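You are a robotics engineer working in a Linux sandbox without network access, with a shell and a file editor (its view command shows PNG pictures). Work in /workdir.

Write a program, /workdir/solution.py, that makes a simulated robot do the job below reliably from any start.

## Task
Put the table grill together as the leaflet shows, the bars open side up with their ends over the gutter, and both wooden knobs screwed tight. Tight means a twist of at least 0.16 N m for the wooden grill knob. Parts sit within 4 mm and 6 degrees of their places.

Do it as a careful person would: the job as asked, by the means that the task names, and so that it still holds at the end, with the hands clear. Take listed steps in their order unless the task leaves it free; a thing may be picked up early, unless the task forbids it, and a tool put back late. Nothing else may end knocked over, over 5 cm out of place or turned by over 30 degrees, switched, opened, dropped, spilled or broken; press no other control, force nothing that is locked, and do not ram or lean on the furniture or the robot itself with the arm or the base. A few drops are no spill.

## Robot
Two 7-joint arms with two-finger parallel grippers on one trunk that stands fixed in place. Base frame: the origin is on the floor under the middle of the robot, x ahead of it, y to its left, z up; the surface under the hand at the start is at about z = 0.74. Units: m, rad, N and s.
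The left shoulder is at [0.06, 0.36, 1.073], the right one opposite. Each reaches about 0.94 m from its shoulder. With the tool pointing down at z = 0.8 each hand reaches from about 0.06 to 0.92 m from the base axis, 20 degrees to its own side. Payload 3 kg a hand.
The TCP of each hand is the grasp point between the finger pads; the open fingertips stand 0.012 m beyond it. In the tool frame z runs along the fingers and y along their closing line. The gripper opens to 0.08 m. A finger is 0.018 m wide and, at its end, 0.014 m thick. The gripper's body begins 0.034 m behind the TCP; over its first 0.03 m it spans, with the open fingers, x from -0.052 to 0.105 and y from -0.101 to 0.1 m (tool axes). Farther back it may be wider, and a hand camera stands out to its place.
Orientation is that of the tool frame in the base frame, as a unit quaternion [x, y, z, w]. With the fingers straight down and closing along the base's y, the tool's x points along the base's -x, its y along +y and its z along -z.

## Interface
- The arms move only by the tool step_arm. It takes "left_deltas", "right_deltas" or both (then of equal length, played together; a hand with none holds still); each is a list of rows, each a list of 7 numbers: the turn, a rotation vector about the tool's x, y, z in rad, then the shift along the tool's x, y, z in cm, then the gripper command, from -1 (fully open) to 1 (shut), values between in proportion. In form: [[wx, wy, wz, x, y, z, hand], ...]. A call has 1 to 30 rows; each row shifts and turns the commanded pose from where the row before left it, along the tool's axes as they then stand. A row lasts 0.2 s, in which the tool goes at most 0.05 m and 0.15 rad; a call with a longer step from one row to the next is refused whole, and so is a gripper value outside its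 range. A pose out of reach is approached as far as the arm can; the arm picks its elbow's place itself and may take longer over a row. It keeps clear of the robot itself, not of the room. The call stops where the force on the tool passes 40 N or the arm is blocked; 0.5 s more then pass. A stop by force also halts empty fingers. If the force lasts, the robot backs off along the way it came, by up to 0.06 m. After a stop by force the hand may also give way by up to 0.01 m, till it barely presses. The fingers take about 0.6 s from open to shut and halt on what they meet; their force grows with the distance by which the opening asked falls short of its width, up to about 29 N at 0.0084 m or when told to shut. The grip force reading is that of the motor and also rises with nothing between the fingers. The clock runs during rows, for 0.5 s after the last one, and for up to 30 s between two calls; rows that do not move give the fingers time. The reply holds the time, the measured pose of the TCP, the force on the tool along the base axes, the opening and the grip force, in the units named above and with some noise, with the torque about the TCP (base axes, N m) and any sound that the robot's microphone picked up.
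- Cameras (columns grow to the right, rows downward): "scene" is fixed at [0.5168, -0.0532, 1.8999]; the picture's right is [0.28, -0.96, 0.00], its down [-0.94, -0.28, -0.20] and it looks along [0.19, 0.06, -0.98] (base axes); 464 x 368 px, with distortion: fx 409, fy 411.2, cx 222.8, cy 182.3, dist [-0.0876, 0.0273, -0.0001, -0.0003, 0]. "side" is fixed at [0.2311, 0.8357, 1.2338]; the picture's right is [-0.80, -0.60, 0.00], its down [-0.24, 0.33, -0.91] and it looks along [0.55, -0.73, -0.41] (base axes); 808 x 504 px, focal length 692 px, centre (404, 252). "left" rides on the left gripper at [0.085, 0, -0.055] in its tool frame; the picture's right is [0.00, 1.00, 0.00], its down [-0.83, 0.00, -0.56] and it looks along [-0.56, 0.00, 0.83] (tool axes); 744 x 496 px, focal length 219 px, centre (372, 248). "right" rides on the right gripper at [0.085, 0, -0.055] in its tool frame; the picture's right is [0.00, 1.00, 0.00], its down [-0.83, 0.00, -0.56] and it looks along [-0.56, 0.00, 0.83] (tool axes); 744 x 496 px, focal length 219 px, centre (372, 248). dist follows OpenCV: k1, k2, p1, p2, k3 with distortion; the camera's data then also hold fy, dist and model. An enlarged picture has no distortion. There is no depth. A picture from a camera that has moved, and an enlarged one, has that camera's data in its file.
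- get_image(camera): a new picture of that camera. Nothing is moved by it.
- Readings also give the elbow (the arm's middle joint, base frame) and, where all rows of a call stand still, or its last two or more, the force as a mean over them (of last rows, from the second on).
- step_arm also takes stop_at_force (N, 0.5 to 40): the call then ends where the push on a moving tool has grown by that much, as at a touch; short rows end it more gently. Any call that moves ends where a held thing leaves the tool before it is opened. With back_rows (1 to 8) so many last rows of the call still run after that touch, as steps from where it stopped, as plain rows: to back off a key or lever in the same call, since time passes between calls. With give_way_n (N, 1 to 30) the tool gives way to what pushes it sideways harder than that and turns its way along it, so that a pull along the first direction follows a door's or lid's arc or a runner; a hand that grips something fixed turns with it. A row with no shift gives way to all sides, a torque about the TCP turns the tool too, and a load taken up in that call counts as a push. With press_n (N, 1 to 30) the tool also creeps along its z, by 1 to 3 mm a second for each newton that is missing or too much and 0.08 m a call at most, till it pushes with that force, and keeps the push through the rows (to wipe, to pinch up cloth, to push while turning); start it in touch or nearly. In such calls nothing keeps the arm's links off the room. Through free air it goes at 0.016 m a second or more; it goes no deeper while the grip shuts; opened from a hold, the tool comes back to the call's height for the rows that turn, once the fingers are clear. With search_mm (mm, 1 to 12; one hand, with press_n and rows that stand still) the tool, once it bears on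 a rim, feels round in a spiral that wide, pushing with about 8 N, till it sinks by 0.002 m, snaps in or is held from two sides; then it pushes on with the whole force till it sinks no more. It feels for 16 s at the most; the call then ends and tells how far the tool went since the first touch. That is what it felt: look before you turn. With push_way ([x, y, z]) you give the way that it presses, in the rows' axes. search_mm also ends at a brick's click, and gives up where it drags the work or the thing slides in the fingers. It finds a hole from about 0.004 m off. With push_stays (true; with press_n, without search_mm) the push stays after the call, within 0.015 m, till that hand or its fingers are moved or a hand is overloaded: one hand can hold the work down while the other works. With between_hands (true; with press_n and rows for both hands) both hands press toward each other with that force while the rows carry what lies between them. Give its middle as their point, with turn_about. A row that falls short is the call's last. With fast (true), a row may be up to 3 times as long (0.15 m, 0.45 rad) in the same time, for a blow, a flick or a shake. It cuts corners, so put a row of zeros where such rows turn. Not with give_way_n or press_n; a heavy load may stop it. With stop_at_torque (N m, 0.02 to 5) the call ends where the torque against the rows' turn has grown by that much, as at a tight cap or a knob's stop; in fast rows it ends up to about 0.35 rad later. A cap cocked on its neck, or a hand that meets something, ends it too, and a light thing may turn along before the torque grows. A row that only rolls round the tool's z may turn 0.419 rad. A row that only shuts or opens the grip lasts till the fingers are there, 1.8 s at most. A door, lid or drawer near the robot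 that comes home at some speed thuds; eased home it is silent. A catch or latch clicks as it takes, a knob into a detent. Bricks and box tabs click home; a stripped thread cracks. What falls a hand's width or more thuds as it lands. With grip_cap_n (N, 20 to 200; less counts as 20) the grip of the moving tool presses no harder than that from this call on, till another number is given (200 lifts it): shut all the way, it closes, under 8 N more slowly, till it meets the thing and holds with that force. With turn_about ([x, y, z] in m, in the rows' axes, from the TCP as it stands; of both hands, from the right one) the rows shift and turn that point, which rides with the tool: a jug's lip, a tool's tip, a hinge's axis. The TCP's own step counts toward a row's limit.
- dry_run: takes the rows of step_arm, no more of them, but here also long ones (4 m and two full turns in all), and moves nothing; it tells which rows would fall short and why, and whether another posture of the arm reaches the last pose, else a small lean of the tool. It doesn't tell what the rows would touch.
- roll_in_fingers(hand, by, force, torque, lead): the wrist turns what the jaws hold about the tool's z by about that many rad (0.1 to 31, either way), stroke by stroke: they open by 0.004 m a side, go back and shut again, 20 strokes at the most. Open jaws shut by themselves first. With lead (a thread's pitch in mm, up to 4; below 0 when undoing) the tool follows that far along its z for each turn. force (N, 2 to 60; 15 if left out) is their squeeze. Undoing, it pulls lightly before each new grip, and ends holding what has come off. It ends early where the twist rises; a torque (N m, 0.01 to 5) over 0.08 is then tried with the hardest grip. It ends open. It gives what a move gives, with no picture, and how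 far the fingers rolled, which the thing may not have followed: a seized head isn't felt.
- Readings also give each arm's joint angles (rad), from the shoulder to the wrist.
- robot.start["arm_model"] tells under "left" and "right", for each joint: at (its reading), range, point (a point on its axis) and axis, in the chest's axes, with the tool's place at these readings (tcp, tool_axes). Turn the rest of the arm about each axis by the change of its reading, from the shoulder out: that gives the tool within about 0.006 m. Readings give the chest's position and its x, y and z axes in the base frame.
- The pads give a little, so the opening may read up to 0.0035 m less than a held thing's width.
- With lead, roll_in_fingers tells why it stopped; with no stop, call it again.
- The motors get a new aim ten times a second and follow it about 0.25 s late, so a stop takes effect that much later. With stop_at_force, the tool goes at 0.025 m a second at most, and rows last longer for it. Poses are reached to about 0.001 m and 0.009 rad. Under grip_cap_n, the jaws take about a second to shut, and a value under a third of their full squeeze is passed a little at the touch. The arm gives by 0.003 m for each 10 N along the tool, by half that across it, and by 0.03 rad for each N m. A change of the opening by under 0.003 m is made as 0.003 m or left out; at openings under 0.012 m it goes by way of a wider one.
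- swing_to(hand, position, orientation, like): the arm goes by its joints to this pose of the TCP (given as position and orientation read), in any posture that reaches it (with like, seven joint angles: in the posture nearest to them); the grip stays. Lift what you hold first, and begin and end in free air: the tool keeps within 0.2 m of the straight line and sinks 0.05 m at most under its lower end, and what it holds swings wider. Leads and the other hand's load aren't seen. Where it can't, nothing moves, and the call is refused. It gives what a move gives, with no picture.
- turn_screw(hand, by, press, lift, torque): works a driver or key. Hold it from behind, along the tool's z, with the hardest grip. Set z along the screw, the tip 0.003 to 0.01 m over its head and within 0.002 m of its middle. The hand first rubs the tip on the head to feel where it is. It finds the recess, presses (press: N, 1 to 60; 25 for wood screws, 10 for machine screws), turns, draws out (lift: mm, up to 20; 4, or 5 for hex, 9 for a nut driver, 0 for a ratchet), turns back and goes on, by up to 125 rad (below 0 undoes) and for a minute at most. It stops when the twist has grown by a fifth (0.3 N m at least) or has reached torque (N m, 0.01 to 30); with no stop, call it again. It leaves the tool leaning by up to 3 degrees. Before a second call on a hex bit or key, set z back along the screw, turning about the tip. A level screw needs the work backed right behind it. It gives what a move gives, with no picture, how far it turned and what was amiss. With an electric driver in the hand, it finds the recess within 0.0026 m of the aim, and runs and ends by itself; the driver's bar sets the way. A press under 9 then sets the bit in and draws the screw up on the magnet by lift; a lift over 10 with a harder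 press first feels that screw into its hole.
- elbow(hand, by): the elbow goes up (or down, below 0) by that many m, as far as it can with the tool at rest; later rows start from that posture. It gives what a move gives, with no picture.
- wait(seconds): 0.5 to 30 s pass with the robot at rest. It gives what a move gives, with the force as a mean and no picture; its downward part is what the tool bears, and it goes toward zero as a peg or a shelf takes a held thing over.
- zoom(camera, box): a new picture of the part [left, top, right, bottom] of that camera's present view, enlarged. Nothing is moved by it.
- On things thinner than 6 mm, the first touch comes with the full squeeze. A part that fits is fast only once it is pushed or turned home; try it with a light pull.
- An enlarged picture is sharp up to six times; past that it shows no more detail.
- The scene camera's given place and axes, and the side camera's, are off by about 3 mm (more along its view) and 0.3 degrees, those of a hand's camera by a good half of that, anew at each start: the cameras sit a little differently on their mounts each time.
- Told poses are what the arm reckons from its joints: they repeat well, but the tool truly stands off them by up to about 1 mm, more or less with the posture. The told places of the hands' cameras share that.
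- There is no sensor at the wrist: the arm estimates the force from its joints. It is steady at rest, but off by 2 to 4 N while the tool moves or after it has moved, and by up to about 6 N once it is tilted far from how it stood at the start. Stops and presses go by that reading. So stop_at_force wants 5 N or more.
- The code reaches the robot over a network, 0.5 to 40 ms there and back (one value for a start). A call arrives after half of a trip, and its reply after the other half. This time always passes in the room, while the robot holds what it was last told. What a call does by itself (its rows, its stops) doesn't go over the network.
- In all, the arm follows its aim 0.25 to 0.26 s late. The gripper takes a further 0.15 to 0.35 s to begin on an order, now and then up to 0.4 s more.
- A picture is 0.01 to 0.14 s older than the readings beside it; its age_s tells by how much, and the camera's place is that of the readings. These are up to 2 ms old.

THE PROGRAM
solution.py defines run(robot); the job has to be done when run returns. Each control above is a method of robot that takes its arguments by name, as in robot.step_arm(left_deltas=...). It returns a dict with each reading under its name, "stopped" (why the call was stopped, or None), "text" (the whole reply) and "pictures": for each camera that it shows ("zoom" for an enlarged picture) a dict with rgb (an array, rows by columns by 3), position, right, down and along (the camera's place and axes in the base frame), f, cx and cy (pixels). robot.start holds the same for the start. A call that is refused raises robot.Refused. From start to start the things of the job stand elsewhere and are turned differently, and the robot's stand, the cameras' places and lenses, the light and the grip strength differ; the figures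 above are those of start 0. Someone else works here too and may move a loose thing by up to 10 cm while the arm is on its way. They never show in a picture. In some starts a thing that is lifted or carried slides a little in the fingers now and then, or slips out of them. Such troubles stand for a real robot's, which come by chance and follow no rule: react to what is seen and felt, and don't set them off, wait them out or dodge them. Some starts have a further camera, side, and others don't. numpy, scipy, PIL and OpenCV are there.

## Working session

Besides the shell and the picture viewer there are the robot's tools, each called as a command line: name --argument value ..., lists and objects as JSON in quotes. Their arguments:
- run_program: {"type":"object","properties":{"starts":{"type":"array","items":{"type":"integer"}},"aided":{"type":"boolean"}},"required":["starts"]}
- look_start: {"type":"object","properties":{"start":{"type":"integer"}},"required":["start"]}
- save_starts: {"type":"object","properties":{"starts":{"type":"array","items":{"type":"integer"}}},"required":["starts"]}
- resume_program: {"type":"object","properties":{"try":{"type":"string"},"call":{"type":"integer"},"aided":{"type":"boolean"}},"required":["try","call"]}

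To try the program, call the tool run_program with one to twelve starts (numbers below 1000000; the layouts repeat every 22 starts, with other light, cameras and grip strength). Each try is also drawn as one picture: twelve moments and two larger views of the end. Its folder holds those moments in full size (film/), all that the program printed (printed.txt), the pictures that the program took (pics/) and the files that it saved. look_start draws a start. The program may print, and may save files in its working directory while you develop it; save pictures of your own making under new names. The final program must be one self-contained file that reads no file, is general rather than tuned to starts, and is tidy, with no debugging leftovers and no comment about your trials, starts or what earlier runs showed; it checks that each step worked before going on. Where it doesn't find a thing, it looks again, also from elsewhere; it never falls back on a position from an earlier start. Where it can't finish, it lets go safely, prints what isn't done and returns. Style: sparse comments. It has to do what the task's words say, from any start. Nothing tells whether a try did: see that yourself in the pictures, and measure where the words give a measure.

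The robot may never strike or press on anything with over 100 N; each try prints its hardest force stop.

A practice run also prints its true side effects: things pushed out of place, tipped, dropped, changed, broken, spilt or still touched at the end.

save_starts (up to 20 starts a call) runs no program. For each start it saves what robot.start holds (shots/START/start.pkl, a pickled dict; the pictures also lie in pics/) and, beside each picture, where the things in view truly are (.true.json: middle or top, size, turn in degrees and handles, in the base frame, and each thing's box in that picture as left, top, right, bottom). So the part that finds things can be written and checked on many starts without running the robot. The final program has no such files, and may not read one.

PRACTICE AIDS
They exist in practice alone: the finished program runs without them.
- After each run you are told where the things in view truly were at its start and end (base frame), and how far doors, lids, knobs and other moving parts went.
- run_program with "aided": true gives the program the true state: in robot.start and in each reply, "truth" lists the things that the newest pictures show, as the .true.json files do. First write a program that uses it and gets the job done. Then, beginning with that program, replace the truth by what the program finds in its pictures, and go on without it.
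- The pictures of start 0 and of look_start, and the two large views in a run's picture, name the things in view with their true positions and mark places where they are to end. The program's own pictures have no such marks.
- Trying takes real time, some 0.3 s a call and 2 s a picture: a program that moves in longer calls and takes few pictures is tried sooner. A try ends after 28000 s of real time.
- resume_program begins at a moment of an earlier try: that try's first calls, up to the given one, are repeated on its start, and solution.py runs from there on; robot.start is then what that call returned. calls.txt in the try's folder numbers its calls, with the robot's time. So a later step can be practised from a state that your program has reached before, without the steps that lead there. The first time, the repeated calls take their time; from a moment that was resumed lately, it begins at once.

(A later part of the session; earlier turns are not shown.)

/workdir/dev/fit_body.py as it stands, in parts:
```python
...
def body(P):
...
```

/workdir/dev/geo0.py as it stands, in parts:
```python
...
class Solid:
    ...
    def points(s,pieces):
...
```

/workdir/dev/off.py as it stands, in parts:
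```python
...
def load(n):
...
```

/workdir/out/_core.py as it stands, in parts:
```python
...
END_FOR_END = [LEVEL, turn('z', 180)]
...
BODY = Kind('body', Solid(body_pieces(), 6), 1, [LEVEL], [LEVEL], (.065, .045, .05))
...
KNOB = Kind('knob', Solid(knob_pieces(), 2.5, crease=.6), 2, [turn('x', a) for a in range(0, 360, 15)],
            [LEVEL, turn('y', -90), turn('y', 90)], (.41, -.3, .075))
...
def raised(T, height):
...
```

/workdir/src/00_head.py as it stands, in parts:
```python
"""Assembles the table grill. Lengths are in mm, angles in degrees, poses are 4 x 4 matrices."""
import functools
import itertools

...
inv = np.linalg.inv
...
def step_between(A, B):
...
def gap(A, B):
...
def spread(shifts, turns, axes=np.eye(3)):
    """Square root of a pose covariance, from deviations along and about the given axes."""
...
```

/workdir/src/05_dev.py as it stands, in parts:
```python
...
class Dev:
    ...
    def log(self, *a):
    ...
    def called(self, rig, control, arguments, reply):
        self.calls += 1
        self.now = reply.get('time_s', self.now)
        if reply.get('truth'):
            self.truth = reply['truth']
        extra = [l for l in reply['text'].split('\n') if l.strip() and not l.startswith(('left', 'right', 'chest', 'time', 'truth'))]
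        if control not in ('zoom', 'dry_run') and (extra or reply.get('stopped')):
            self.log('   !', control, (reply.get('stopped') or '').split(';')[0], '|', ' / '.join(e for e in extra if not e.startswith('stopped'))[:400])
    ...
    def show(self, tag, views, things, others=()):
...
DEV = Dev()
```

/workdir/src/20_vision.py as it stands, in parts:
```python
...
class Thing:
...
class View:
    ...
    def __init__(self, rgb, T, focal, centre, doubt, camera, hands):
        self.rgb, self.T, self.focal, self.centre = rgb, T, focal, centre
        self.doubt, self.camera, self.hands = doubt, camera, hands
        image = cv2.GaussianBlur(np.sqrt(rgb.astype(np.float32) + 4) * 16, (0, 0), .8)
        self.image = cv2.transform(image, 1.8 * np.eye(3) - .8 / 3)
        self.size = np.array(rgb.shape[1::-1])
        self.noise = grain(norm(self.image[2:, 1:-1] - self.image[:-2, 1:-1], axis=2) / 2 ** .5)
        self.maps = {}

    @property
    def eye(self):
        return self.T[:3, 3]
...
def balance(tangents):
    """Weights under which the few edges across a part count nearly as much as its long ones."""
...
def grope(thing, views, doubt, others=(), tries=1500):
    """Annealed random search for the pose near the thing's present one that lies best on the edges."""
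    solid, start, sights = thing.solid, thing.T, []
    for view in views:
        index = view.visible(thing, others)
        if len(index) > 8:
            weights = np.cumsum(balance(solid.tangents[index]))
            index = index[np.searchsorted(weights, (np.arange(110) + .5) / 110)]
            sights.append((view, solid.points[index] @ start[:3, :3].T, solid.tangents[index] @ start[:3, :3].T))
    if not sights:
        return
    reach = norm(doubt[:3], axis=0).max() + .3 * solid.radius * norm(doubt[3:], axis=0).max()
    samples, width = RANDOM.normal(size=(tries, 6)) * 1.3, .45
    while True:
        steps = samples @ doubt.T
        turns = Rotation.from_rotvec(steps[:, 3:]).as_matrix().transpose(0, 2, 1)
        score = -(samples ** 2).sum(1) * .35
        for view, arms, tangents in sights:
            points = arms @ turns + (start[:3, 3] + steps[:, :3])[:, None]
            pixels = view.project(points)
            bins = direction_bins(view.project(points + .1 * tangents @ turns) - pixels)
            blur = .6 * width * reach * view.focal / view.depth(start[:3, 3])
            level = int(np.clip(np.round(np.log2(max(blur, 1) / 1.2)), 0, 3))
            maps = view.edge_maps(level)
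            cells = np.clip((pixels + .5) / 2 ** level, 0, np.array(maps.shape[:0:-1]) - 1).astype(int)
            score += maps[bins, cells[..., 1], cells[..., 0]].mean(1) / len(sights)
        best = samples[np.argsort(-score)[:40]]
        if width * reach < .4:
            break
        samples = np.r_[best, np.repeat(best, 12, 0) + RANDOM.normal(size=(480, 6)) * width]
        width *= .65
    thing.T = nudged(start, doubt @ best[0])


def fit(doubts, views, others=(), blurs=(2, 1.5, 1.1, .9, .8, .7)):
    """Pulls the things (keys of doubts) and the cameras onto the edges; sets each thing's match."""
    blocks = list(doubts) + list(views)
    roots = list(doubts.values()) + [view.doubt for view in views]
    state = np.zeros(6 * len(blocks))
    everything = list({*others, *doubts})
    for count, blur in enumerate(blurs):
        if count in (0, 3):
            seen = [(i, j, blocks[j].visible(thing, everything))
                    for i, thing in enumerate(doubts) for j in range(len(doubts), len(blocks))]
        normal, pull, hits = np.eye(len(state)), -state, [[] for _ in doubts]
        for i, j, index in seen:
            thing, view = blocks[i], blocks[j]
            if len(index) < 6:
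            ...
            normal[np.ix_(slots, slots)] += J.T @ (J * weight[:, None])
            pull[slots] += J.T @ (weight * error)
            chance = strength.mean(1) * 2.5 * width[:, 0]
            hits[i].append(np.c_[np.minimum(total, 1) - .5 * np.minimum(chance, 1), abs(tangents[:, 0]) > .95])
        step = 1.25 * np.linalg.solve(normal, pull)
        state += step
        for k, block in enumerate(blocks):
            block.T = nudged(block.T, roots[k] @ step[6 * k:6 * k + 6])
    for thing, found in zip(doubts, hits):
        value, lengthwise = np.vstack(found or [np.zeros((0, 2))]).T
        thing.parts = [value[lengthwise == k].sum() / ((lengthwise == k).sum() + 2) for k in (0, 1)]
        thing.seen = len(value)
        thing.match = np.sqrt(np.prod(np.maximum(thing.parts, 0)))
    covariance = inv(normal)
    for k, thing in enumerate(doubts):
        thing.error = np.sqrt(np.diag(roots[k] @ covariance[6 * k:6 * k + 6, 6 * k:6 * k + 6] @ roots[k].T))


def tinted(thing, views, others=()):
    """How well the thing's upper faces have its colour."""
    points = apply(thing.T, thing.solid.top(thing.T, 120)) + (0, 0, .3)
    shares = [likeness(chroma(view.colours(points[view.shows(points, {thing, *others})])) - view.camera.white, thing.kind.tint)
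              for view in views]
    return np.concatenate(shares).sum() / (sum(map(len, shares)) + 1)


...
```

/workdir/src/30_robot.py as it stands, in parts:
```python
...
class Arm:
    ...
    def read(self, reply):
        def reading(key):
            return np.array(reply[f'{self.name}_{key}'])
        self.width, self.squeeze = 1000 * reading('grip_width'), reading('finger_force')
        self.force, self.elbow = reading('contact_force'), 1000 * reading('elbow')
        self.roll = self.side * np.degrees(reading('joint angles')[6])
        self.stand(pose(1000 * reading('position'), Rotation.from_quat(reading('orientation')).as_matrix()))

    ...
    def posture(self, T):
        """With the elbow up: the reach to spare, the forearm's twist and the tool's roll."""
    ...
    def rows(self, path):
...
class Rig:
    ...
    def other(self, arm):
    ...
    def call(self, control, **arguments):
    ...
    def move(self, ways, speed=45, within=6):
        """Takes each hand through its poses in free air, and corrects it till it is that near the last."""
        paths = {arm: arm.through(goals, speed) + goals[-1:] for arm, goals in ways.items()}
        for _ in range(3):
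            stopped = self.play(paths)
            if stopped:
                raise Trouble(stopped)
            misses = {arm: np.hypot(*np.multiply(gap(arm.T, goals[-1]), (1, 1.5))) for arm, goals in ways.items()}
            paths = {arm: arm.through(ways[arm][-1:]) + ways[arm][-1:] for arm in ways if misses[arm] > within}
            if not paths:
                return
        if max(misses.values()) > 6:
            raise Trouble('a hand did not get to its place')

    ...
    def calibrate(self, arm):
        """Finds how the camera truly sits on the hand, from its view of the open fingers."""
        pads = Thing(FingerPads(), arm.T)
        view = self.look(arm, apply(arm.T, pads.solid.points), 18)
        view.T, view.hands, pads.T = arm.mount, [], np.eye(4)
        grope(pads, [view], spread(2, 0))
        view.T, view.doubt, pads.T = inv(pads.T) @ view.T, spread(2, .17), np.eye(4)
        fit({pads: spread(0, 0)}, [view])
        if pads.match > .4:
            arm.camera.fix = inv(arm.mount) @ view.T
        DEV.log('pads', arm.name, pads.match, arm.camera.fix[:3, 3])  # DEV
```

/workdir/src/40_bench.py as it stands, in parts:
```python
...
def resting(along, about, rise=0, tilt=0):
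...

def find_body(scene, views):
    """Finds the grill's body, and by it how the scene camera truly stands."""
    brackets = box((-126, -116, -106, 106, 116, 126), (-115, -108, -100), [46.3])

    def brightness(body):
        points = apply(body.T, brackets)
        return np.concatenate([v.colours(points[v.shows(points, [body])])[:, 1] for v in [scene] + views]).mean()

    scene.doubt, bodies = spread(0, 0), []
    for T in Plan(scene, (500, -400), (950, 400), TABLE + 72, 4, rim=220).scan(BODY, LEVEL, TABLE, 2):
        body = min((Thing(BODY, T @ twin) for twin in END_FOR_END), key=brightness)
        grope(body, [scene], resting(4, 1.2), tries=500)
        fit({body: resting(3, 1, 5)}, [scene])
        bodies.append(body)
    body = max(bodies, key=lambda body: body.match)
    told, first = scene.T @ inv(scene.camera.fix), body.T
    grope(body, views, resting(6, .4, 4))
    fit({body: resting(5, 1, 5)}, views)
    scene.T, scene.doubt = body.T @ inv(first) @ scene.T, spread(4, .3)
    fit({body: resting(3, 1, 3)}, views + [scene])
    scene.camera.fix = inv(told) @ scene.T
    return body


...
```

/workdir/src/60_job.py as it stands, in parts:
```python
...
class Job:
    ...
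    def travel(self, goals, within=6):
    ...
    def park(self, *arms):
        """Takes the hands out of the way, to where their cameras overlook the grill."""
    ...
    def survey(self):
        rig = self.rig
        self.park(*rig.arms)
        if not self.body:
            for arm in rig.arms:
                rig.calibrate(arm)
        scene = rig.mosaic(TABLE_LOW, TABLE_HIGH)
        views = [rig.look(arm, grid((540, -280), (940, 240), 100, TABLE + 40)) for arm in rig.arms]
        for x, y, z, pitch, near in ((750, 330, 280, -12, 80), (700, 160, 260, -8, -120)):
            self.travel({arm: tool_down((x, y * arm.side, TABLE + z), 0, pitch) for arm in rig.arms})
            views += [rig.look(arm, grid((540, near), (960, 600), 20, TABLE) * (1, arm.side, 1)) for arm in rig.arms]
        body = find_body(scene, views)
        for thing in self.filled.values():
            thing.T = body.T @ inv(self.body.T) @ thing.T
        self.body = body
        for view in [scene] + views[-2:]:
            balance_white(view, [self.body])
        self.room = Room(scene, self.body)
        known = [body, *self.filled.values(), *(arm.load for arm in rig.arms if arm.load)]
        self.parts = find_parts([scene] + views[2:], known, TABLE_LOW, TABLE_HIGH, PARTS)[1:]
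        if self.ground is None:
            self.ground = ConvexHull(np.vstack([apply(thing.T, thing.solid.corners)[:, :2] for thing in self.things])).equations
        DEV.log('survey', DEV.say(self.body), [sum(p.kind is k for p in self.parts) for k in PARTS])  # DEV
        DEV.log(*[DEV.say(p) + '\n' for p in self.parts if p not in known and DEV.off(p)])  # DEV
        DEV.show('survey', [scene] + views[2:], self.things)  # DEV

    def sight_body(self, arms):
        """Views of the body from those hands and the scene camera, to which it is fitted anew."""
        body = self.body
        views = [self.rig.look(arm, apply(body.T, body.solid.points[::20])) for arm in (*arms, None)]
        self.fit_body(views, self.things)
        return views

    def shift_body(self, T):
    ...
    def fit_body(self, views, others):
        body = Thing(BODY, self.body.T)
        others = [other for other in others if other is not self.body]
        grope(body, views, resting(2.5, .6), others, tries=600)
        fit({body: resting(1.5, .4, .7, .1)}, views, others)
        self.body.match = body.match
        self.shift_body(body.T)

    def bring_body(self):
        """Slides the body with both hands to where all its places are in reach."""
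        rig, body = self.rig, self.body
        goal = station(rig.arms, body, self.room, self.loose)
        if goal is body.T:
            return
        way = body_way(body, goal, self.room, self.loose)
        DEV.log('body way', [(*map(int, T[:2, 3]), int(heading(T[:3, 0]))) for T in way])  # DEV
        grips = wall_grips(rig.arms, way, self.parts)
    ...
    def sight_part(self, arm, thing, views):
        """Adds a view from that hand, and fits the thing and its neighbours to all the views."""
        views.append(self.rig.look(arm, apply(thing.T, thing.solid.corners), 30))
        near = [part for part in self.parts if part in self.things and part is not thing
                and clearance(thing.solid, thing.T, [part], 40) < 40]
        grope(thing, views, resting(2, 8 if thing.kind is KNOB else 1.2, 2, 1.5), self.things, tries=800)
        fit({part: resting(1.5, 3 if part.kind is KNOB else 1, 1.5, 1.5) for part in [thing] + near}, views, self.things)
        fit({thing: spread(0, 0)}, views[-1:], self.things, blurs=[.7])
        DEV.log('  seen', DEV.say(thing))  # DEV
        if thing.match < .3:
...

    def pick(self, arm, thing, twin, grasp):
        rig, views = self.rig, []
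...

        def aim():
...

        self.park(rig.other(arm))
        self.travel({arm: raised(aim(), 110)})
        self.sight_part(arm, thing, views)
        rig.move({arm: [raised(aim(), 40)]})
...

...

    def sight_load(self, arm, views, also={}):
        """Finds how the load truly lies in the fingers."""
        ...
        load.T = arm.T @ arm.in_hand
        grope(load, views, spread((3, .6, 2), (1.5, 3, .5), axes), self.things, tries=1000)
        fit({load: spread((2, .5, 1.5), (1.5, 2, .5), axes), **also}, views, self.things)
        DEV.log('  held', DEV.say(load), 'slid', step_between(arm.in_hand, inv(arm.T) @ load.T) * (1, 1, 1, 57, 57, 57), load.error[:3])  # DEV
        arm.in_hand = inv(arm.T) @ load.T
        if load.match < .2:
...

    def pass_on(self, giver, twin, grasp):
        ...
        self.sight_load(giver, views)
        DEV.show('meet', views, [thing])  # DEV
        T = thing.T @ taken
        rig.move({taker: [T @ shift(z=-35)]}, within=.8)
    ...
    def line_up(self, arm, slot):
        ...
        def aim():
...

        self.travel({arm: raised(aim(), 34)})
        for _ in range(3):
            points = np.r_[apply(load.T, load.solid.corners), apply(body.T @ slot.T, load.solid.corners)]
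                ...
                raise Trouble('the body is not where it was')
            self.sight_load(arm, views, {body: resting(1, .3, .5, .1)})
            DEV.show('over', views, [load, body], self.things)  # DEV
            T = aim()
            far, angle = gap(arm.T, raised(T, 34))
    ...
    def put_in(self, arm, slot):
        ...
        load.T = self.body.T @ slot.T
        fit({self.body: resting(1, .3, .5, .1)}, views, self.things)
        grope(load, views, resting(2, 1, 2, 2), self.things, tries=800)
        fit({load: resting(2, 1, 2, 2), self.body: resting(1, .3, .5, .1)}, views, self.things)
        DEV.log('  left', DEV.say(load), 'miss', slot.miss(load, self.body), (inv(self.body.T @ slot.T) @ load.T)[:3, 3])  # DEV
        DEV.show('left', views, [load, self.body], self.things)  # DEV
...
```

View /workdir/dev/m.jpg

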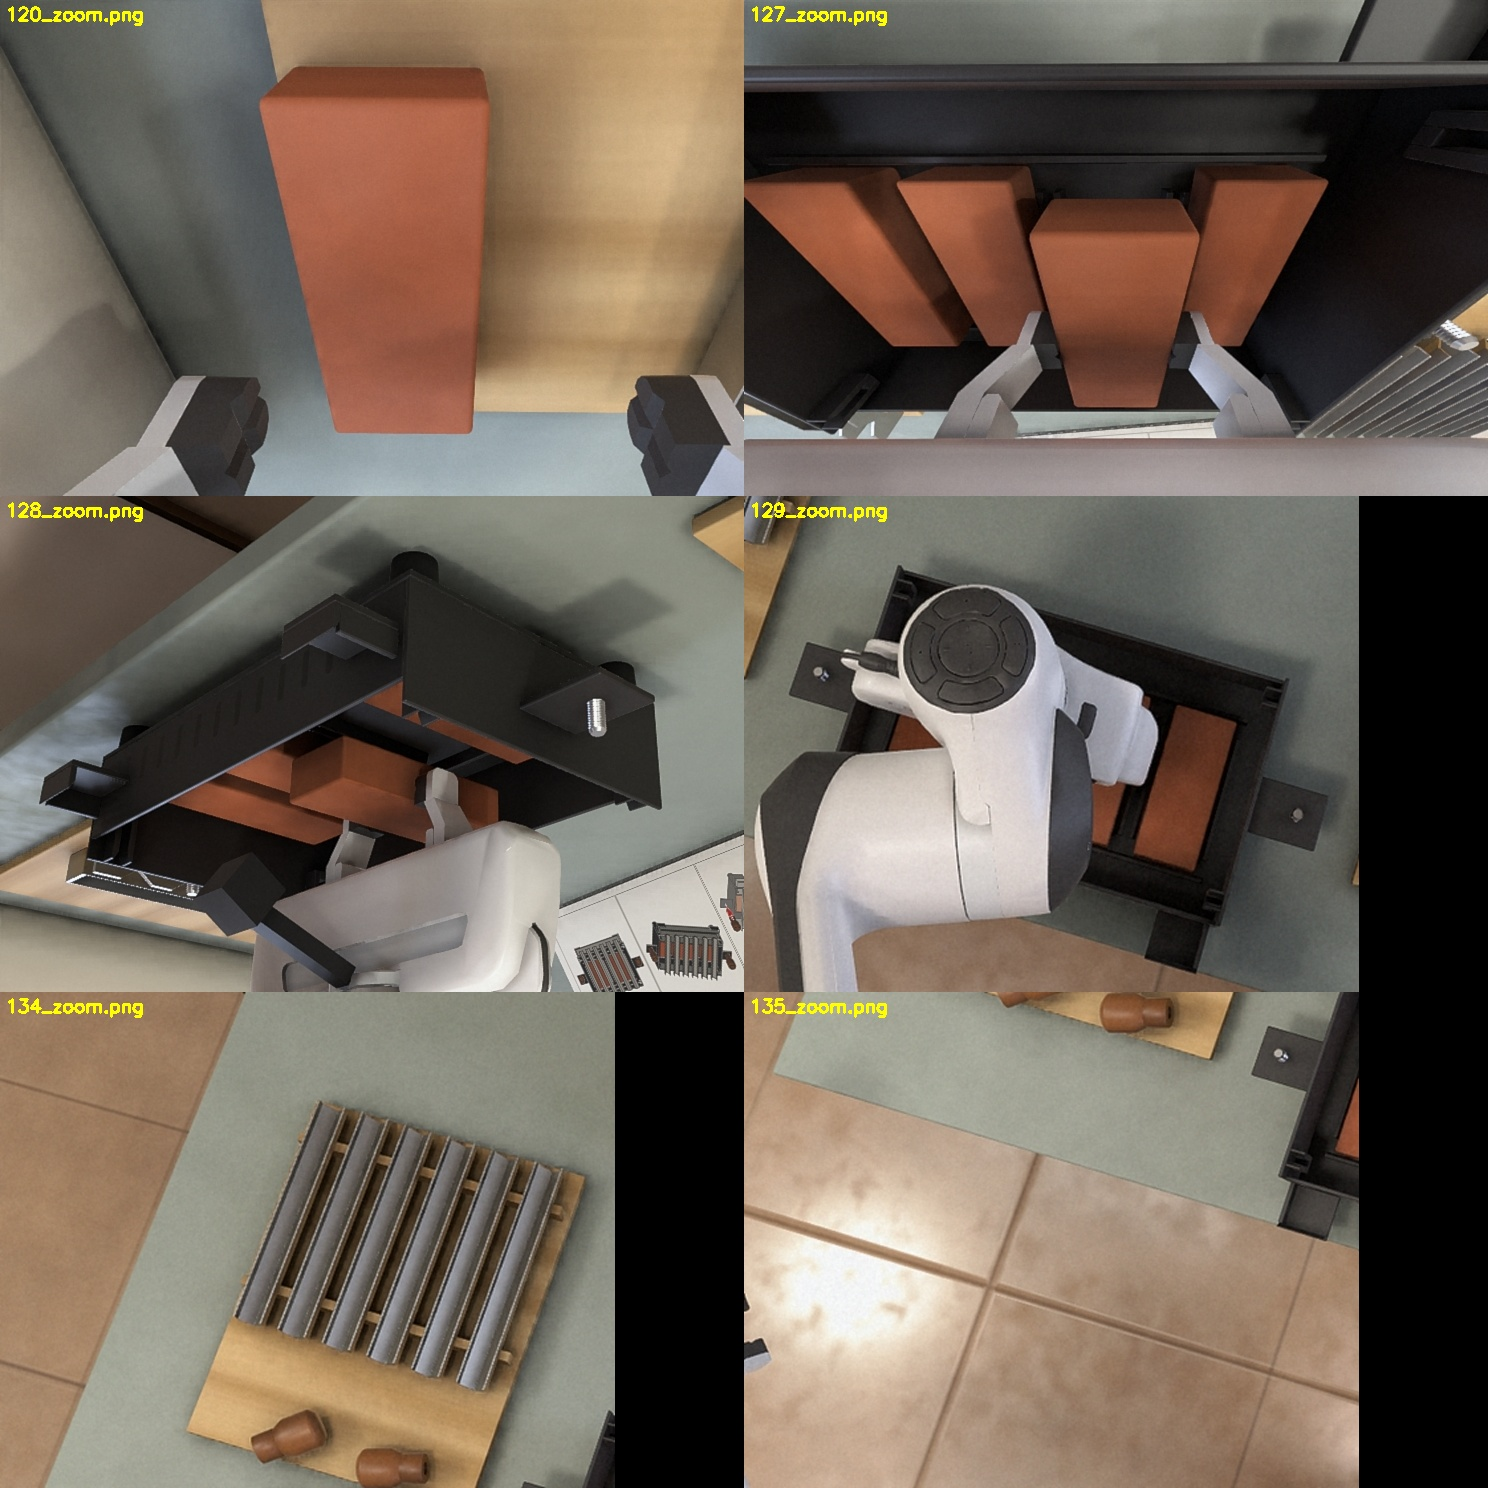

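```bash
cd /workdir && python3 - <<'E'
p='src/00_head.py'; s=open(p).read()
s=s.replace("import functools\n","import copy\nimport functools\n")
open(p,'w').write(s)

p='src/20_vision.py'; s=open(p).read()
s=s.replace("""        self.maps = {}

    @property
    def eye""","""        self.maps, self.correction = {}, np.zeros(6)

    @property
    def eye""")
s=s.replace("""            weights = np.cumsum(balance(solid.tangents[index]))
            index = index[np.searchsorted(weights, (np.arange(110) + .5) / 110)]
            sights.append((view, solid.points[index] @ start[:3, :3].T, solid.tangents[index] @ start[:3, :3].T))
""","""            counts.append(len(index))
            weights = np.cumsum(balance(solid.tangents[index]))
            index = index[np.searchsorted(weights, (np.arange(110) + .5) / 110)]
            sights.append((view, solid.points[index] @ start[:3, :3].T, solid.tangents[index] @ start[:3, :3].T))
""")
s=s.replace("solid, start, sights = thing.solid, thing.T, []","solid, start, sights, counts = thing.solid, thing.T, [], []")
s=s.replace("for view, arms, tangents in sights:","for (view, arms, tangents), count in zip(sights, counts):")
s=s.replace(".mean(1) / len(sights)",".mean(1) * count / sum(counts)")
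s=s.replace("    state = np.zeros(6 * len(blocks))\n","    state = np.concatenate([np.zeros(6 * len(doubts))] + [view.correction for view in views])\n")
a=s.index("    for thing, found in zip(doubts, hits):"); b=s.index("def tinted(")
s=s[:a]+'''    for view, correction in zip(views, state.reshape(-1, 6)[len(doubts):]):
        view.correction = correction
    for thing, found in zip(doubts, hits):
        value, lengthwise = np.vstack(found or [np.zeros((0, 2))]).T
        shares = [value[lengthwise == k].sum() / ((lengthwise == k).sum() + 2) for k in (0, 1)]
        thing.match = np.sqrt(np.prod(np.maximum(shares, 0)))


def settle(thing, views, others, doubt, reaches=(1.5,), enough=.55):
    """Fits the thing from where it is thought to be and, if that is poor, from what ever wider searches find."""
    others, best = [other for other in others if other is not thing], None
    for reach in (0, *reaches):
        guess, copies = Thing(thing.kind, thing.T), [copy.copy(view) for view in views]
        if reach:
            grope(guess, copies, doubt * reach, others, tries=int(500 * reach))
        fit({guess: doubt}, copies, others)
        if best is None or guess.match > best[0].match + .015:
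            best = guess, copies
        if reach and best[0].match > enough:
            break
    thing.T, thing.match = best[0].T, best[0].match
    for view, fitted in zip(views, best[1]):
        view.T, view.correction = fitted.T, fitted.correction


'''+s[b:]
open(p,'w').write(s)

p='src/30_robot.py'; s=open(p).read()
s=s.replace("""        if max(misses.values()) > 6:
""","""        for arm in paths: DEV.log('   missed', arm.name, step_between(ways[arm][-1], arm.T) * (1, 1, 1, 57, 57, 57), ways[arm][-1][:3].T.ravel(), arm.posture(ways[arm][-1]), arm.force, arm.joints, arm.elbow, self.call('dry_run', **{arm.name + '_deltas': arm.rows(ways[arm][-1:])})['text'][-300:] if misses[arm] > 6 else '')  # DEV
        if max(misses.values()) > 6:
""")
s=s.replace("""        self.roll = self.side""","""        self.joints = np.degrees(reading('joint angles'))  # DEV
        self.roll = self.side""")
s=s.replace("""        view.T, view.doubt, pads.T = inv(pads.T)""","""        view.T, view.doubt, pads.T = inv(pads.T)""")
open(p,'w').write(s)

p='src/40_bench.py'; s=open(p).read()
s=s.replace("def find_body(scene, views):","def find_body(scene, views, before=None):")
s=s.replace("""        body = min((Thing(BODY, T @ twin) for twin in END_FOR_END), key=brightness)
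""","""        body = min((Thing(BODY, T @ twin) for twin in END_FOR_END),
                   key=lambda body: gap(body.T, before.T)[1] if before else brightness(body))
""")
s=s.replace("scene.T, scene.doubt = body.T @ inv(first) @ scene.T, spread(4, .3)","scene.T, scene.doubt, scene.correction = body.T @ inv(first) @ scene.T, spread(4, .3), np.zeros(6)")
open(p,'w').write(s)

p='src/60_job.py'; s=open(p).read()
s=s.replace("body = find_body(scene, views)","body = find_body(scene, views, self.body if self.filled else None)")
a=s.index("        body = Thing(BODY, self.body.T)\n"); b=s.index("    def bring_body")
s=s[:a]+'''        body = Thing(BODY, self.body.T)
        settle(body, views, [other for other in others if other is not self.body], resting(1.5, .4, .5, .1), (1.5, 4), .3)
        self.body.match = body.match
        self.shift_body(body.T)

'''+s[b:]
s=s.replace("""        grope(thing, views, resting(2, 8 if thing.kind is KNOB else 1.2, 2, 1.5), self.things, tries=800)
""","""        settle(thing, views, self.things, resting(1.5, 5 if thing.kind is KNOB else 1, 1.5, 1.5), (1.4, 3), .45)
""")
s=s.replace("""        grope(load, views, spread((3, .6, 2), (1.5, 3, .5), axes), self.things, tries=1000)
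        fit({load: spread((2, .5, 1.5), (1.5, 2, .5), axes), **also}, views, self.things)
""","""        settle(load, views, self.things, spread((2, .5, 1.5), (1.5, 2, .5), axes), (1.5, 3, 5), .4)
""")
s=s.replace(""" * (1, 1, 1, 57, 57, 57), load.error[:3])  # DEV
""",""" * (1, 1, 1, 57, 57, 57))  # DEV
        DEV.show('held', views, [load, self.body], self.things)  # DEV
""")
s=s.replace("def sight_load(self, arm, views, also={}):","def sight_load(self, arm, views):").replace("self.sight_load(arm, views, {body: resting(1, .3, .5, .1)})","self.sight_load(arm, views)")
s=s.replace("""            DEV.show('over', views, [load, body], self.things)  # DEV
""","").replace("""        DEV.show('meet', views, [thing])  # DEV
""","")
s=s.replace("""        self.travel({arm: raised(aim(), 34)})
""","""        self.park(rig.other(arm))
        self.travel({arm: raised(aim(), 34)})
""")
s=s.replace("""        fit({self.body: resting(1, .3, .5, .1)}, views, self.things)
        grope(load, views, resting(2, 1, 2, 2), self.things, tries=800)
        fit({load: resting(2, 1, 2, 2), self.body: resting(1, .3, .5, .1)}, views, self.things)
""","""        self.fit_body(views, self.things)
        settle(load, views, self.things, resting(1.5, 1, 1.5, 1.5), (1.5, 4), .45)
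""")
open(p,'w').write(s)
p='src/05_dev.py'; s=open(p).read()
s=s.replace("('left', 'right', 'chest', 'time', 'truth'))]","('left', 'right', 'chest', 'time', 'truth', 'stops so far'))]")
open(p,'w').write(s)
E
grep -n "\.error\|\.parts\b.*match\|\.seen" src/*.py | head; python3 dev/build.py
```

```text
(no output)
```

run_program --starts '[0,13,18,21]' --aided true

```text
start 0: the program ran to its end; ended at 944 s after 506 calls; force stops 3, the hardest at 40 N; side effects: grill knob is still touched; picture: runs/015_start0/film.png
truly, at the start (base frame, m): table grill body middle [0.674, 0.047, 0.781], turned -96.0 degrees; grill bar middle [0.816, 0.495, 0.766], turned -90.0 degrees; grill bar middle [0.815, 0.457, 0.766], turned -90.0 degrees; grill bar middle [0.815, 0.419, 0.766], turned -90.0 degrees; grill bar middle [0.815, 0.381, 0.766], turned -90.0 degrees; grill bar middle [0.815, 0.343, 0.766], turned -90.0 degrees; grill bar middle [0.815, 0.305, 0.766], turned -90.0 degrees; notched bearer middle [0.751, -0.209, 0.766], turned 0.0 degrees; notched bearer middle [0.751, -0.246, 0.766], turned 0.0 degrees; grease gutter middle [0.751, -0.294, 0.762], turned 0.0 degrees; fire brick middle [0.678, -0.348, 0.763], turned -90.0 degrees; fire brick middle [0.678, -0.412, 0.763], turned -90.0 degrees; fire brick middle [0.822, -0.349, 0.763], turned -90.0 degrees; fire brick middle [0.822, -0.413, 0.763], turned -90.0 degrees; wooden grill knob middle [0.637, 0.431, 0.767], turned 129.0 degrees; wooden grill knob middle [0.637, 0.344, 0.767], turned -73.0 degrees
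truly, at the end (base frame, m): table grill body middle [0.624, 0.03, 0.781], turned -90.0 degrees; grill bar middle [0.635, 0.093, 0.828], turned -91.0 degrees; grill bar middle [0.636, 0.135, 0.828], turned -91.0 degrees; grill bar middle [0.637, 0.051, 0.828], turned 89.0 degrees; grill bar middle [0.636, 0.009, 0.828], turned 89.0 degrees; grill bar middle [0.637, -0.033, 0.828], turned 89.0 degrees; grill bar middle [0.634, -0.075, 0.828], turned -91.0 degrees; notched bearer middle [0.569, 0.03, 0.811], turned 90.0 degrees; notched bearer middle [0.714, 0.029, 0.817], turned 90.0 degrees; grease gutter middle [0.538, 0.031, 0.797], turned 90.0 degrees; fire brick middle [0.64, -0.064, 0.772], turned -90.0 degrees; fire brick middle [0.64, -0.003, 0.772], turned -90.0 degrees; fire brick middle [0.642, 0.126, 0.772], turned -90.0 degrees; fire brick middle [0.641, 0.061, 0.772], turned -90.0 degrees; wooden grill knob middle [0.641, -0.143, 0.828], turned 144.0 degrees; wooden grill knob middle [0.693, 0.049, 0.948], turned 122.0 degrees
stopped in row 5 (right hand): the held thing left the tool; the commanded pose is now the measured one
a hand did not get to its place
a hand did not get to its place
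stopped in row 13 (right hand): the force on the tool passed its limit at 40 N (the readings are from after the stop) (hand on the other arm); the commanded pose is now the measured one
stopped in row 13 (right hand): the force on the tool passed its limit at 40 N (the readings are from after the stop) (hand on the other arm); the commanded pose is now the measured one
stopped in row 14 (right hand): the force on the tool passed its limit at 40 N (the readings are from after the stop); the commanded pose is now the measured one

start 13: the program ran to its end; ended at 585 s after 329 calls; force stops 0; side effects: grill bar is still touched; picture: runs/015_start13/film.png
truly, at the start (base frame, m): table grill body middle [0.76, -0.064, 0.781], turned -94.0 degrees; grill bar middle [0.845, 0.38, 0.766], turned -90.0 degrees; grill bar middle [0.845, 0.342, 0.766], turned -90.0 degrees; grill bar middle [0.845, 0.304, 0.766], turned -90.0 degrees; grill bar middle [0.845, 0.266, 0.766], turned -90.0 degrees; grill bar middle [0.845, 0.228, 0.766], turned -90.0 degrees; grill bar middle [0.845, 0.19, 0.766], turned -90.0 degrees; notched bearer middle [0.8, -0.305, 0.766], turned 0.0 degrees; notched bearer middle [0.8, -0.342, 0.766], turned 0.0 degrees; grease gutter middle [0.8, -0.39, 0.762], turned 0.0 degrees; fire brick middle [0.728, -0.444, 0.763], turned -90.0 degrees; fire brick middle [0.728, -0.508, 0.763], turned -90.0 degrees; fire brick middle [0.872, -0.444, 0.763], turned -90.0 degrees; fire brick middle [0.872, -0.508, 0.763], turned -90.0 degrees; wooden grill knob middle [0.699, 0.285, 0.767], turned 102.0 degrees; wooden grill knob middle [0.669, 0.209, 0.767], turned 143.0 degrees
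truly, at the end (base frame, m): table grill body middle [0.664, -0.032, 0.781], turned -90.0 degrees; grill bar middle [0.845, 0.38, 0.766], turned -90.0 degrees; grill bar middle [0.845, 0.342, 0.766], turned -90.0 degrees; grill bar middle [0.845, 0.304, 0.766], turned -90.0 degrees; grill bar middle [0.845, 0.266, 0.766], turned -90.0 degrees; grill bar middle [0.845, 0.228, 0.766], turned -90.0 degrees; grill bar middle [0.683, -0.01, 0.912], turned -90.0 degrees; notched bearer middle [0.61, -0.032, 0.811], turned 90.0 degrees; notched bearer middle [0.754, -0.031, 0.817], turned 90.0 degrees; grease gutter middle [0.577, -0.03, 0.797], turned 90.0 degrees; fire brick middle [0.681, -0.126, 0.772], turned -90.0 degrees; fire brick middle [0.681, -0.065, 0.772], turned -90.0 degrees; fire brick middle [0.681, 0.064, 0.772], turned -90.0 degrees; fire brick middle [0.681, 0.0, 0.772], turned -90.0 degrees; wooden grill knob middle [0.708, 0.286, 0.767], turned 12.0 degrees; wooden grill knob middle [0.674, 0.216, 0.767], turned 53.0 degrees
a hand did not get to its place
a hand did not get to its place
a hand did not get to its place
a hand did not get to its place
a hand did not get to its place
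a hand did not get to its place

start 18: the program ran to its end; ended at 1024 s after 422 calls; force stops 0; side effects: none; picture: runs/015_start18/film.png
truly, at the start (base frame, m): table grill body middle [0.771, -0.02, 0.781], turned -93.0 degrees; grill bar middle [0.866, 0.43, 0.766], turned -95.0 degrees; grill bar middle [0.863, 0.392, 0.766], turned -95.0 degrees; grill bar middle [0.86, 0.354, 0.766], turned -95.0 degrees; grill bar middle [0.857, 0.317, 0.766], turned -95.0 degrees; grill bar middle [0.854, 0.279, 0.766], turned -95.0 degrees; grill bar middle [0.851, 0.241, 0.766], turned -95.0 degrees; notched bearer middle [0.8, -0.255, 0.766], turned 0.0 degrees; notched bearer middle [0.8, -0.292, 0.766], turned 0.0 degrees; grease gutter middle [0.8, -0.34, 0.762], turned 0.0 degrees; fire brick middle [0.728, -0.394, 0.763], turned -90.0 degrees; fire brick middle [0.728, -0.458, 0.763], turned -90.0 degrees; fire brick middle [0.872, -0.394, 0.763], turned -90.0 degrees; fire brick middle [0.872, -0.458, 0.763], turned -90.0 degrees; wooden grill knob middle [0.696, 0.418, 0.767], turned -19.0 degrees; wooden grill knob middle [0.665, 0.264, 0.767], turned 37.0 degrees
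truly, at the end (base frame, m): table grill body middle [0.664, -0.001, 0.781], turned -90.0 degrees; grill bar middle [0.675, 0.103, 0.828], turned -90.0 degrees; grill bar middle [0.676, 0.061, 0.828], turned 90.0 degrees; grill bar middle [0.676, 0.019, 0.828], turned 90.0 degrees; grill bar middle [0.676, -0.023, 0.828], turned 90.0 degrees; grill bar middle [0.676, -0.065, 0.828], turned 90.0 degrees; grill bar middle [0.674, -0.107, 0.828], turned -90.0 degrees; notched bearer middle [0.61, -0.001, 0.811], turned 90.0 degrees; notched bearer middle [0.754, -0.002, 0.817], turned 90.0 degrees; grease gutter middle [0.577, 0.0, 0.797], turned 90.0 degrees; fire brick middle [0.68, -0.096, 0.772], turned -90.0 degrees; fire brick middle [0.681, -0.034, 0.772], turned -90.0 degrees; fire brick middle [0.68, 0.095, 0.772], turned -90.0 degrees; fire brick middle [0.68, 0.03, 0.772], turned -90.0 degrees; wooden grill knob middle [0.682, 0.172, 0.828], turned 23.0 degrees; wooden grill knob middle [0.681, -0.174, 0.828], turned 52.0 degrees

start 21: the program ran to its end; ended at 1030 s after 421 calls; force stops 0; side effects: none; picture: runs/015_start21/film.png
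truly, at the start (base frame, m): table grill body middle [0.746, -0.063, 0.781], turned -42.0 degrees; grill bar middle [0.813, 0.39, 0.766], turned -86.0 degrees; grill bar middle [0.816, 0.352, 0.766], turned -86.0 degrees; grill bar middle [0.819, 0.314, 0.766], turned -86.0 degrees; grill bar middle [0.822, 0.276, 0.766], turned -86.0 degrees; grill bar middle [0.825, 0.238, 0.766], turned -86.0 degrees; grill bar middle [0.827, 0.2, 0.766], turned -86.0 degrees; notched bearer middle [0.8, -0.305, 0.766], turned 0.0 degrees; notched bearer middle [0.8, -0.342, 0.766], turned 0.0 degrees; grease gutter middle [0.8, -0.39, 0.762], turned 0.0 degrees; fire brick middle [0.728, -0.444, 0.763], turned -90.0 degrees; fire brick middle [0.728, -0.508, 0.763], turned -90.0 degrees; fire brick middle [0.872, -0.444, 0.763], turned -90.0 degrees; fire brick middle [0.872, -0.508, 0.763], turned -90.0 degrees; wooden grill knob middle [0.635, 0.288, 0.767], turned -171.0 degrees; wooden grill knob middle [0.65, 0.18, 0.767], turned 178.0 degrees
truly, at the end (base frame, m): table grill body middle [0.653, -0.052, 0.781], turned -89.0 degrees; grill bar middle [0.664, 0.011, 0.828], turned -89.0 degrees; grill bar middle [0.663, 0.053, 0.828], turned -89.0 degrees; grill bar middle [0.664, -0.031, 0.828], turned 91.0 degrees; grill bar middle [0.665, -0.073, 0.828], turned 91.0 degrees; grill bar middle [0.665, -0.115, 0.828], turned 91.0 degrees; grill bar middle [0.665, -0.157, 0.828], turned -89.0 degrees; notched bearer middle [0.598, -0.053, 0.811], turned 90.0 degrees; notched bearer middle [0.742, -0.051, 0.817], turned 91.0 degrees; grease gutter middle [0.565, -0.052, 0.797], turned 91.0 degrees; fire brick middle [0.671, -0.146, 0.772], turned -90.0 degrees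; fire brick middle [0.67, -0.085, 0.772], turned -90.0 degrees; fire brick middle [0.668, 0.044, 0.772], turned -89.0 degrees; fire brick middle [0.669, -0.021, 0.772], turned -89.0 degrees; wooden grill knob middle [0.672, -0.225, 0.828], turned 164.0 degrees; wooden grill knob middle [0.668, 0.121, 0.828], turned -36.0 degrees
```

```bash
cd /workdir/runs; grep -E "missed|TROUBLE|survey" -A1 015_start13/log.txt | cut -c1-700 | head -14; echo; grep -E "missed|TROUBLE|survey|meeting" -A1 015_start0/log.txt | cut -c1-600 | head -40
```

```text
[18 12s] survey body [777.  -65.4 740.2] yaw -93.7 pitch 0.0 roll 0.0 m 0.47 err[-0.4 -0.1  0.2] 0 (4 2 1 6 2)
[18 12s]
--
[40 61s]    missed right [ 0.3  0.   0.6  0.1 -0.2 -0.2] [  -1.     0.    -0.     0.     1.     0.     0.     0.    -1.   728.2 -444.1  798.3] (131.95 0.67 7.69) [-0.8  0.5  0.1] [ 23.2  50.3 -35.   95.6  38.7  46.  -29.4] [ 342.1 -290.9 1223.1] 
[41 64s]   down -0.13 [-0.8  0.1 -0.1] [-1.4  0.3  0.6] 46.80
--
[61 91s]    missed right [-0.3 -0.5 -0.4  0.1 -0.2  0.2] [  -1.     0.    -0.2    0.     1.     0.     0.2    0.    -1.   870.1 -444.1  798.9] (29.42 2.00 7.35) [-1.7 -1.4  0.5] [ 10.5  69.1 -28.9  58.4  37.2  47.3 -21.5] [ 383.  -341.1 1118.1] 
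[62 94s]   down -0.67 [ 0.3 -0.1 -0.7] [-1.4 -1.7  1.1] 48.70
--
[85 127s]    missed right [ 0.   0.3 -1.  -0.2 -0.1  0.3] [  -1.    -0.    -0.    -0.     1.    -0.     0.    -0.    -1.   728.2 -493.   798. ] (125.03 -0.29 11.04) [-1.4  0.   1.2] [ 18.9  51.5 -34.9  93.8  37.8  46.  -32.7] [ 349.1 -311.1 1217.1] 
[86 129s]   down 0.33 [-0.3 -0.4  0.3] [-1.3 -0.2  1.8] 79.70
--
[118 175s]    missed right [-0.1 -0.4  0.5 -0.3  0.2 -0.1] [ -1.    0.   -0.2   0.    1.    0.    0.2   0.   -1.  678.9  -0.3 817.4] (122.71 -11.93 -40.50) [-1.5  0.  -2. ] [ 61.4  51.7 -34.9  93.5  33.7  35.4  13.4] [ 240. -128. 1216.] 
[119 178s]   lowered 0.67 [-0.5  0.2  6.7] [-1.3 -0.6 -1.5]

[18 12s] survey body [692.4  45.2 740.4] yaw -96.0 pitch 0.0 roll 0.0 m 0.50 err[1.  0.1 0.4] 0 (4 2 1 6 2)
[18 12s]
--
[40 60s]    missed right [ 0.3  0.2  0.4  0.3 -0.2  0.2] [  -1.     0.    -0.     0.     1.     0.     0.     0.    -1.   679.7 -348.   798.4] (186.33 0.23 -1.22) [ 0.7 -0.6 -1.9] [ 35.   42.8 -34.7 109.6  38.9  38.6 -23.7] [ 304.  -247.  1258.9] 
[41 63s]   down -0.24 [-0.1  0.2 -0.2] [ 0.  -2.1  0. ] 48.00
--
[63 93s]    missed right [-0.8  1.   0.2  0.1 -0.2 -0. ] [  -1.     0.    -0.     0.     1.     0.     0.     0.    -1.   823.8 -349.1  798.7] (43.43 0.03 -1.11) [ 0.2 -2.  -0.8] [ 21.4  64.5 -32.6  66.1  35.1  57.4 -13.7] [ 369.8 -285.9 1146. ] 
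[64 95s]   down -0.47 [-0.3 -0.5 -0.5] [-0.8 -1.7  1.5] 48.60
--
[73 108s]    missed right [ 0.7 -0.7 -0.6  0.   0.1 -0.2] [ -1.    0.   -0.   -0.    1.    0.2   0.    0.2  -1.  642.8 121.3 823. ] (68.89 9.38 -32.18) [-0.4 -0.3 -1.1] [ 57.8  56.4 -27.1  75.7  37.9  50.9  19. ] [ 253.9 -122.9 1186.9] 
[74 111s]   lowered 0.09 [-0.4  0.5  6.1] [ 0.1 -1.3 -0.2]
--
[86 127s]    missed right [ 0.1  0.7 -0.6 -0.3  0.3 -0.2] [  -1.     0.    -0.     0.     1.    -0.     0.    -0.    -1.   679.6 -397.1  798.3] (185.46 -0.82 2.45) [ 2.3 -1.8  0.9] [ 31.2  43.5 -35.5 109.   37.8  39.2 -26.6] [ 313.  -263.1 1256. ] 
[87 129s]   down -0.12 [ 0.6 -0.4 -0.1] [ 1.5 -1.   1.2] 79.70
--
[109 159s]    missed right [ 0.3 -0.7 -0.2  0.1  0.3 -0.2] [  -1.     0.    -0.     0.     1.    -0.     0.    -0.    -1.   823.3 -398.2  794.4] (42.80 -0.70 2.12) [-0.2 -1.4 -0.6] [ 17.6  65.8 -33.1  64.6  35.1  58.2 -16.9] [ 375.1 -306.9 1140.2] 
[110 162s]   down 0.64 [-0.1 -0.1  0.6] [ 2.1 -1.9 -0.1] 79.70
--
[144 207s]    missed right [ 0.2  0.7  0.1 -0.2 -0.2 -0.1] [ -0.   -1.   -0.   -1.    0.    0.   -0.    0.   -1.  714.9  31.1 867.4] (42.44 0.66 59.38) [-0.4 -2.6 -1.4] [ 41.5  54.9 -16.8  65.9  16.   61.9 -65.9] [ 304.2 -177.  1190. ] 
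[145 210s]   lowered 0.76 [ 0.2 -0.9  6.8] [-0.4  0.1 -0.1]
--
[167 241s]    missed right [ 0.7  0.5  0.5  0.4 -0.2  0.3] [ -0.   -1.    0.1  -1.    0.    0.   -0.   -0.1  -1.  570.7  32.5 864.2] (145.27 -5.08 48.12) [-0.8 -1.8 -2.4] [ 56.3  35.4 -20.2 101.3  10.2  50.  -58. ] [ 220.  -171.1 1286.2] 
[168 244s]   lowered -1.42 [-0.2 -0.5  4.6] [-0.7 -1.3  0.5]
--
[181 262s] !!!!!!!! TROUBLE stopped in row 5 (right hand): the held thing left the tool; the commanded pose is now the measured one
[200 278s] survey body [642.7  30.7 739.8] yaw -90.1 pitch 0.0 roll 0.0 m 0.34 err[ 1.2  0.7 -0.2] 0 (4 2 1 6 2)
[200 278s]
--
[237 351s]    missed left [ 0.7  0.3  0.  -0.3 -0.   0.2] [ -1.    0.   -0.    0.    1.   -0.    0.   -0.   -1.  635.2 -84.6 876.1] (87.13 0.91 38.23) [-2.6 -2.2  0.1] [36.8 43.2  1.3 84.2 -1.8 50.6 38.7] [ 280.1  193.2 1246.9] 
[238 354s]   lowered 0.16 [ 0.4 -0.2  6.1] [-1.7 -1.9  2.8]
--
[283 426s]    missed left [-0.6 -0.8  0.3  0.1  0.  -0.2] [  1.   -0.    0.1  -0.   -1.    0.    0.1  -0.   -1.  635.4  20.4 875. ] (150.86 1.35 -148.47) [-2.7 -0.1  0. ] [   2.1   38.    32.2  101.4  -28.6   45.4 -132. ] [ 308.1  307.1 1278.9] 
[284 429s]   lowered -0.41 [ 0.1 -0.1  5.6] [-3.4 -0.4  2.8]
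--
[306 464s]    missed left [ 0.2  0.2  0.5 -0.2 -0.1 -0.3] [  1.   -0.    0.   -0.   -1.    0.    0.   -0.   -1.  635.4  62.6 874.7] (170.39 0.40 -152.65) [-0.5 -1.2  2.1] [  -4.1   35.5   34.1  106.7  -28.4   43.  -135.4] [ 302.1  331.1 1290.9] 
[307 467s]   lowered -0.89 [ 0.3 -0.7  5.1] [-2.6 -1.4  3.2]
--
[329 500s]    missed left [-0.3  0.3 -0.2 -0.  -0.2 -0.5] [ -1.    0.   -0.    0.    1.   -0.    0.   -0.   -1.  635.7 104.7 874.2] (189.34 -1.75 22.07) [-1.5  0.8  0.6] [ 20.2  27.4   3.7 112.5  -1.1  36.6  23.5] [ 263.   280.2 1316.1] 
[330 503s]   lowered 0.19 [ 0.3 -0.2  6.2] [-2.7 -1.   1.4]
--
```

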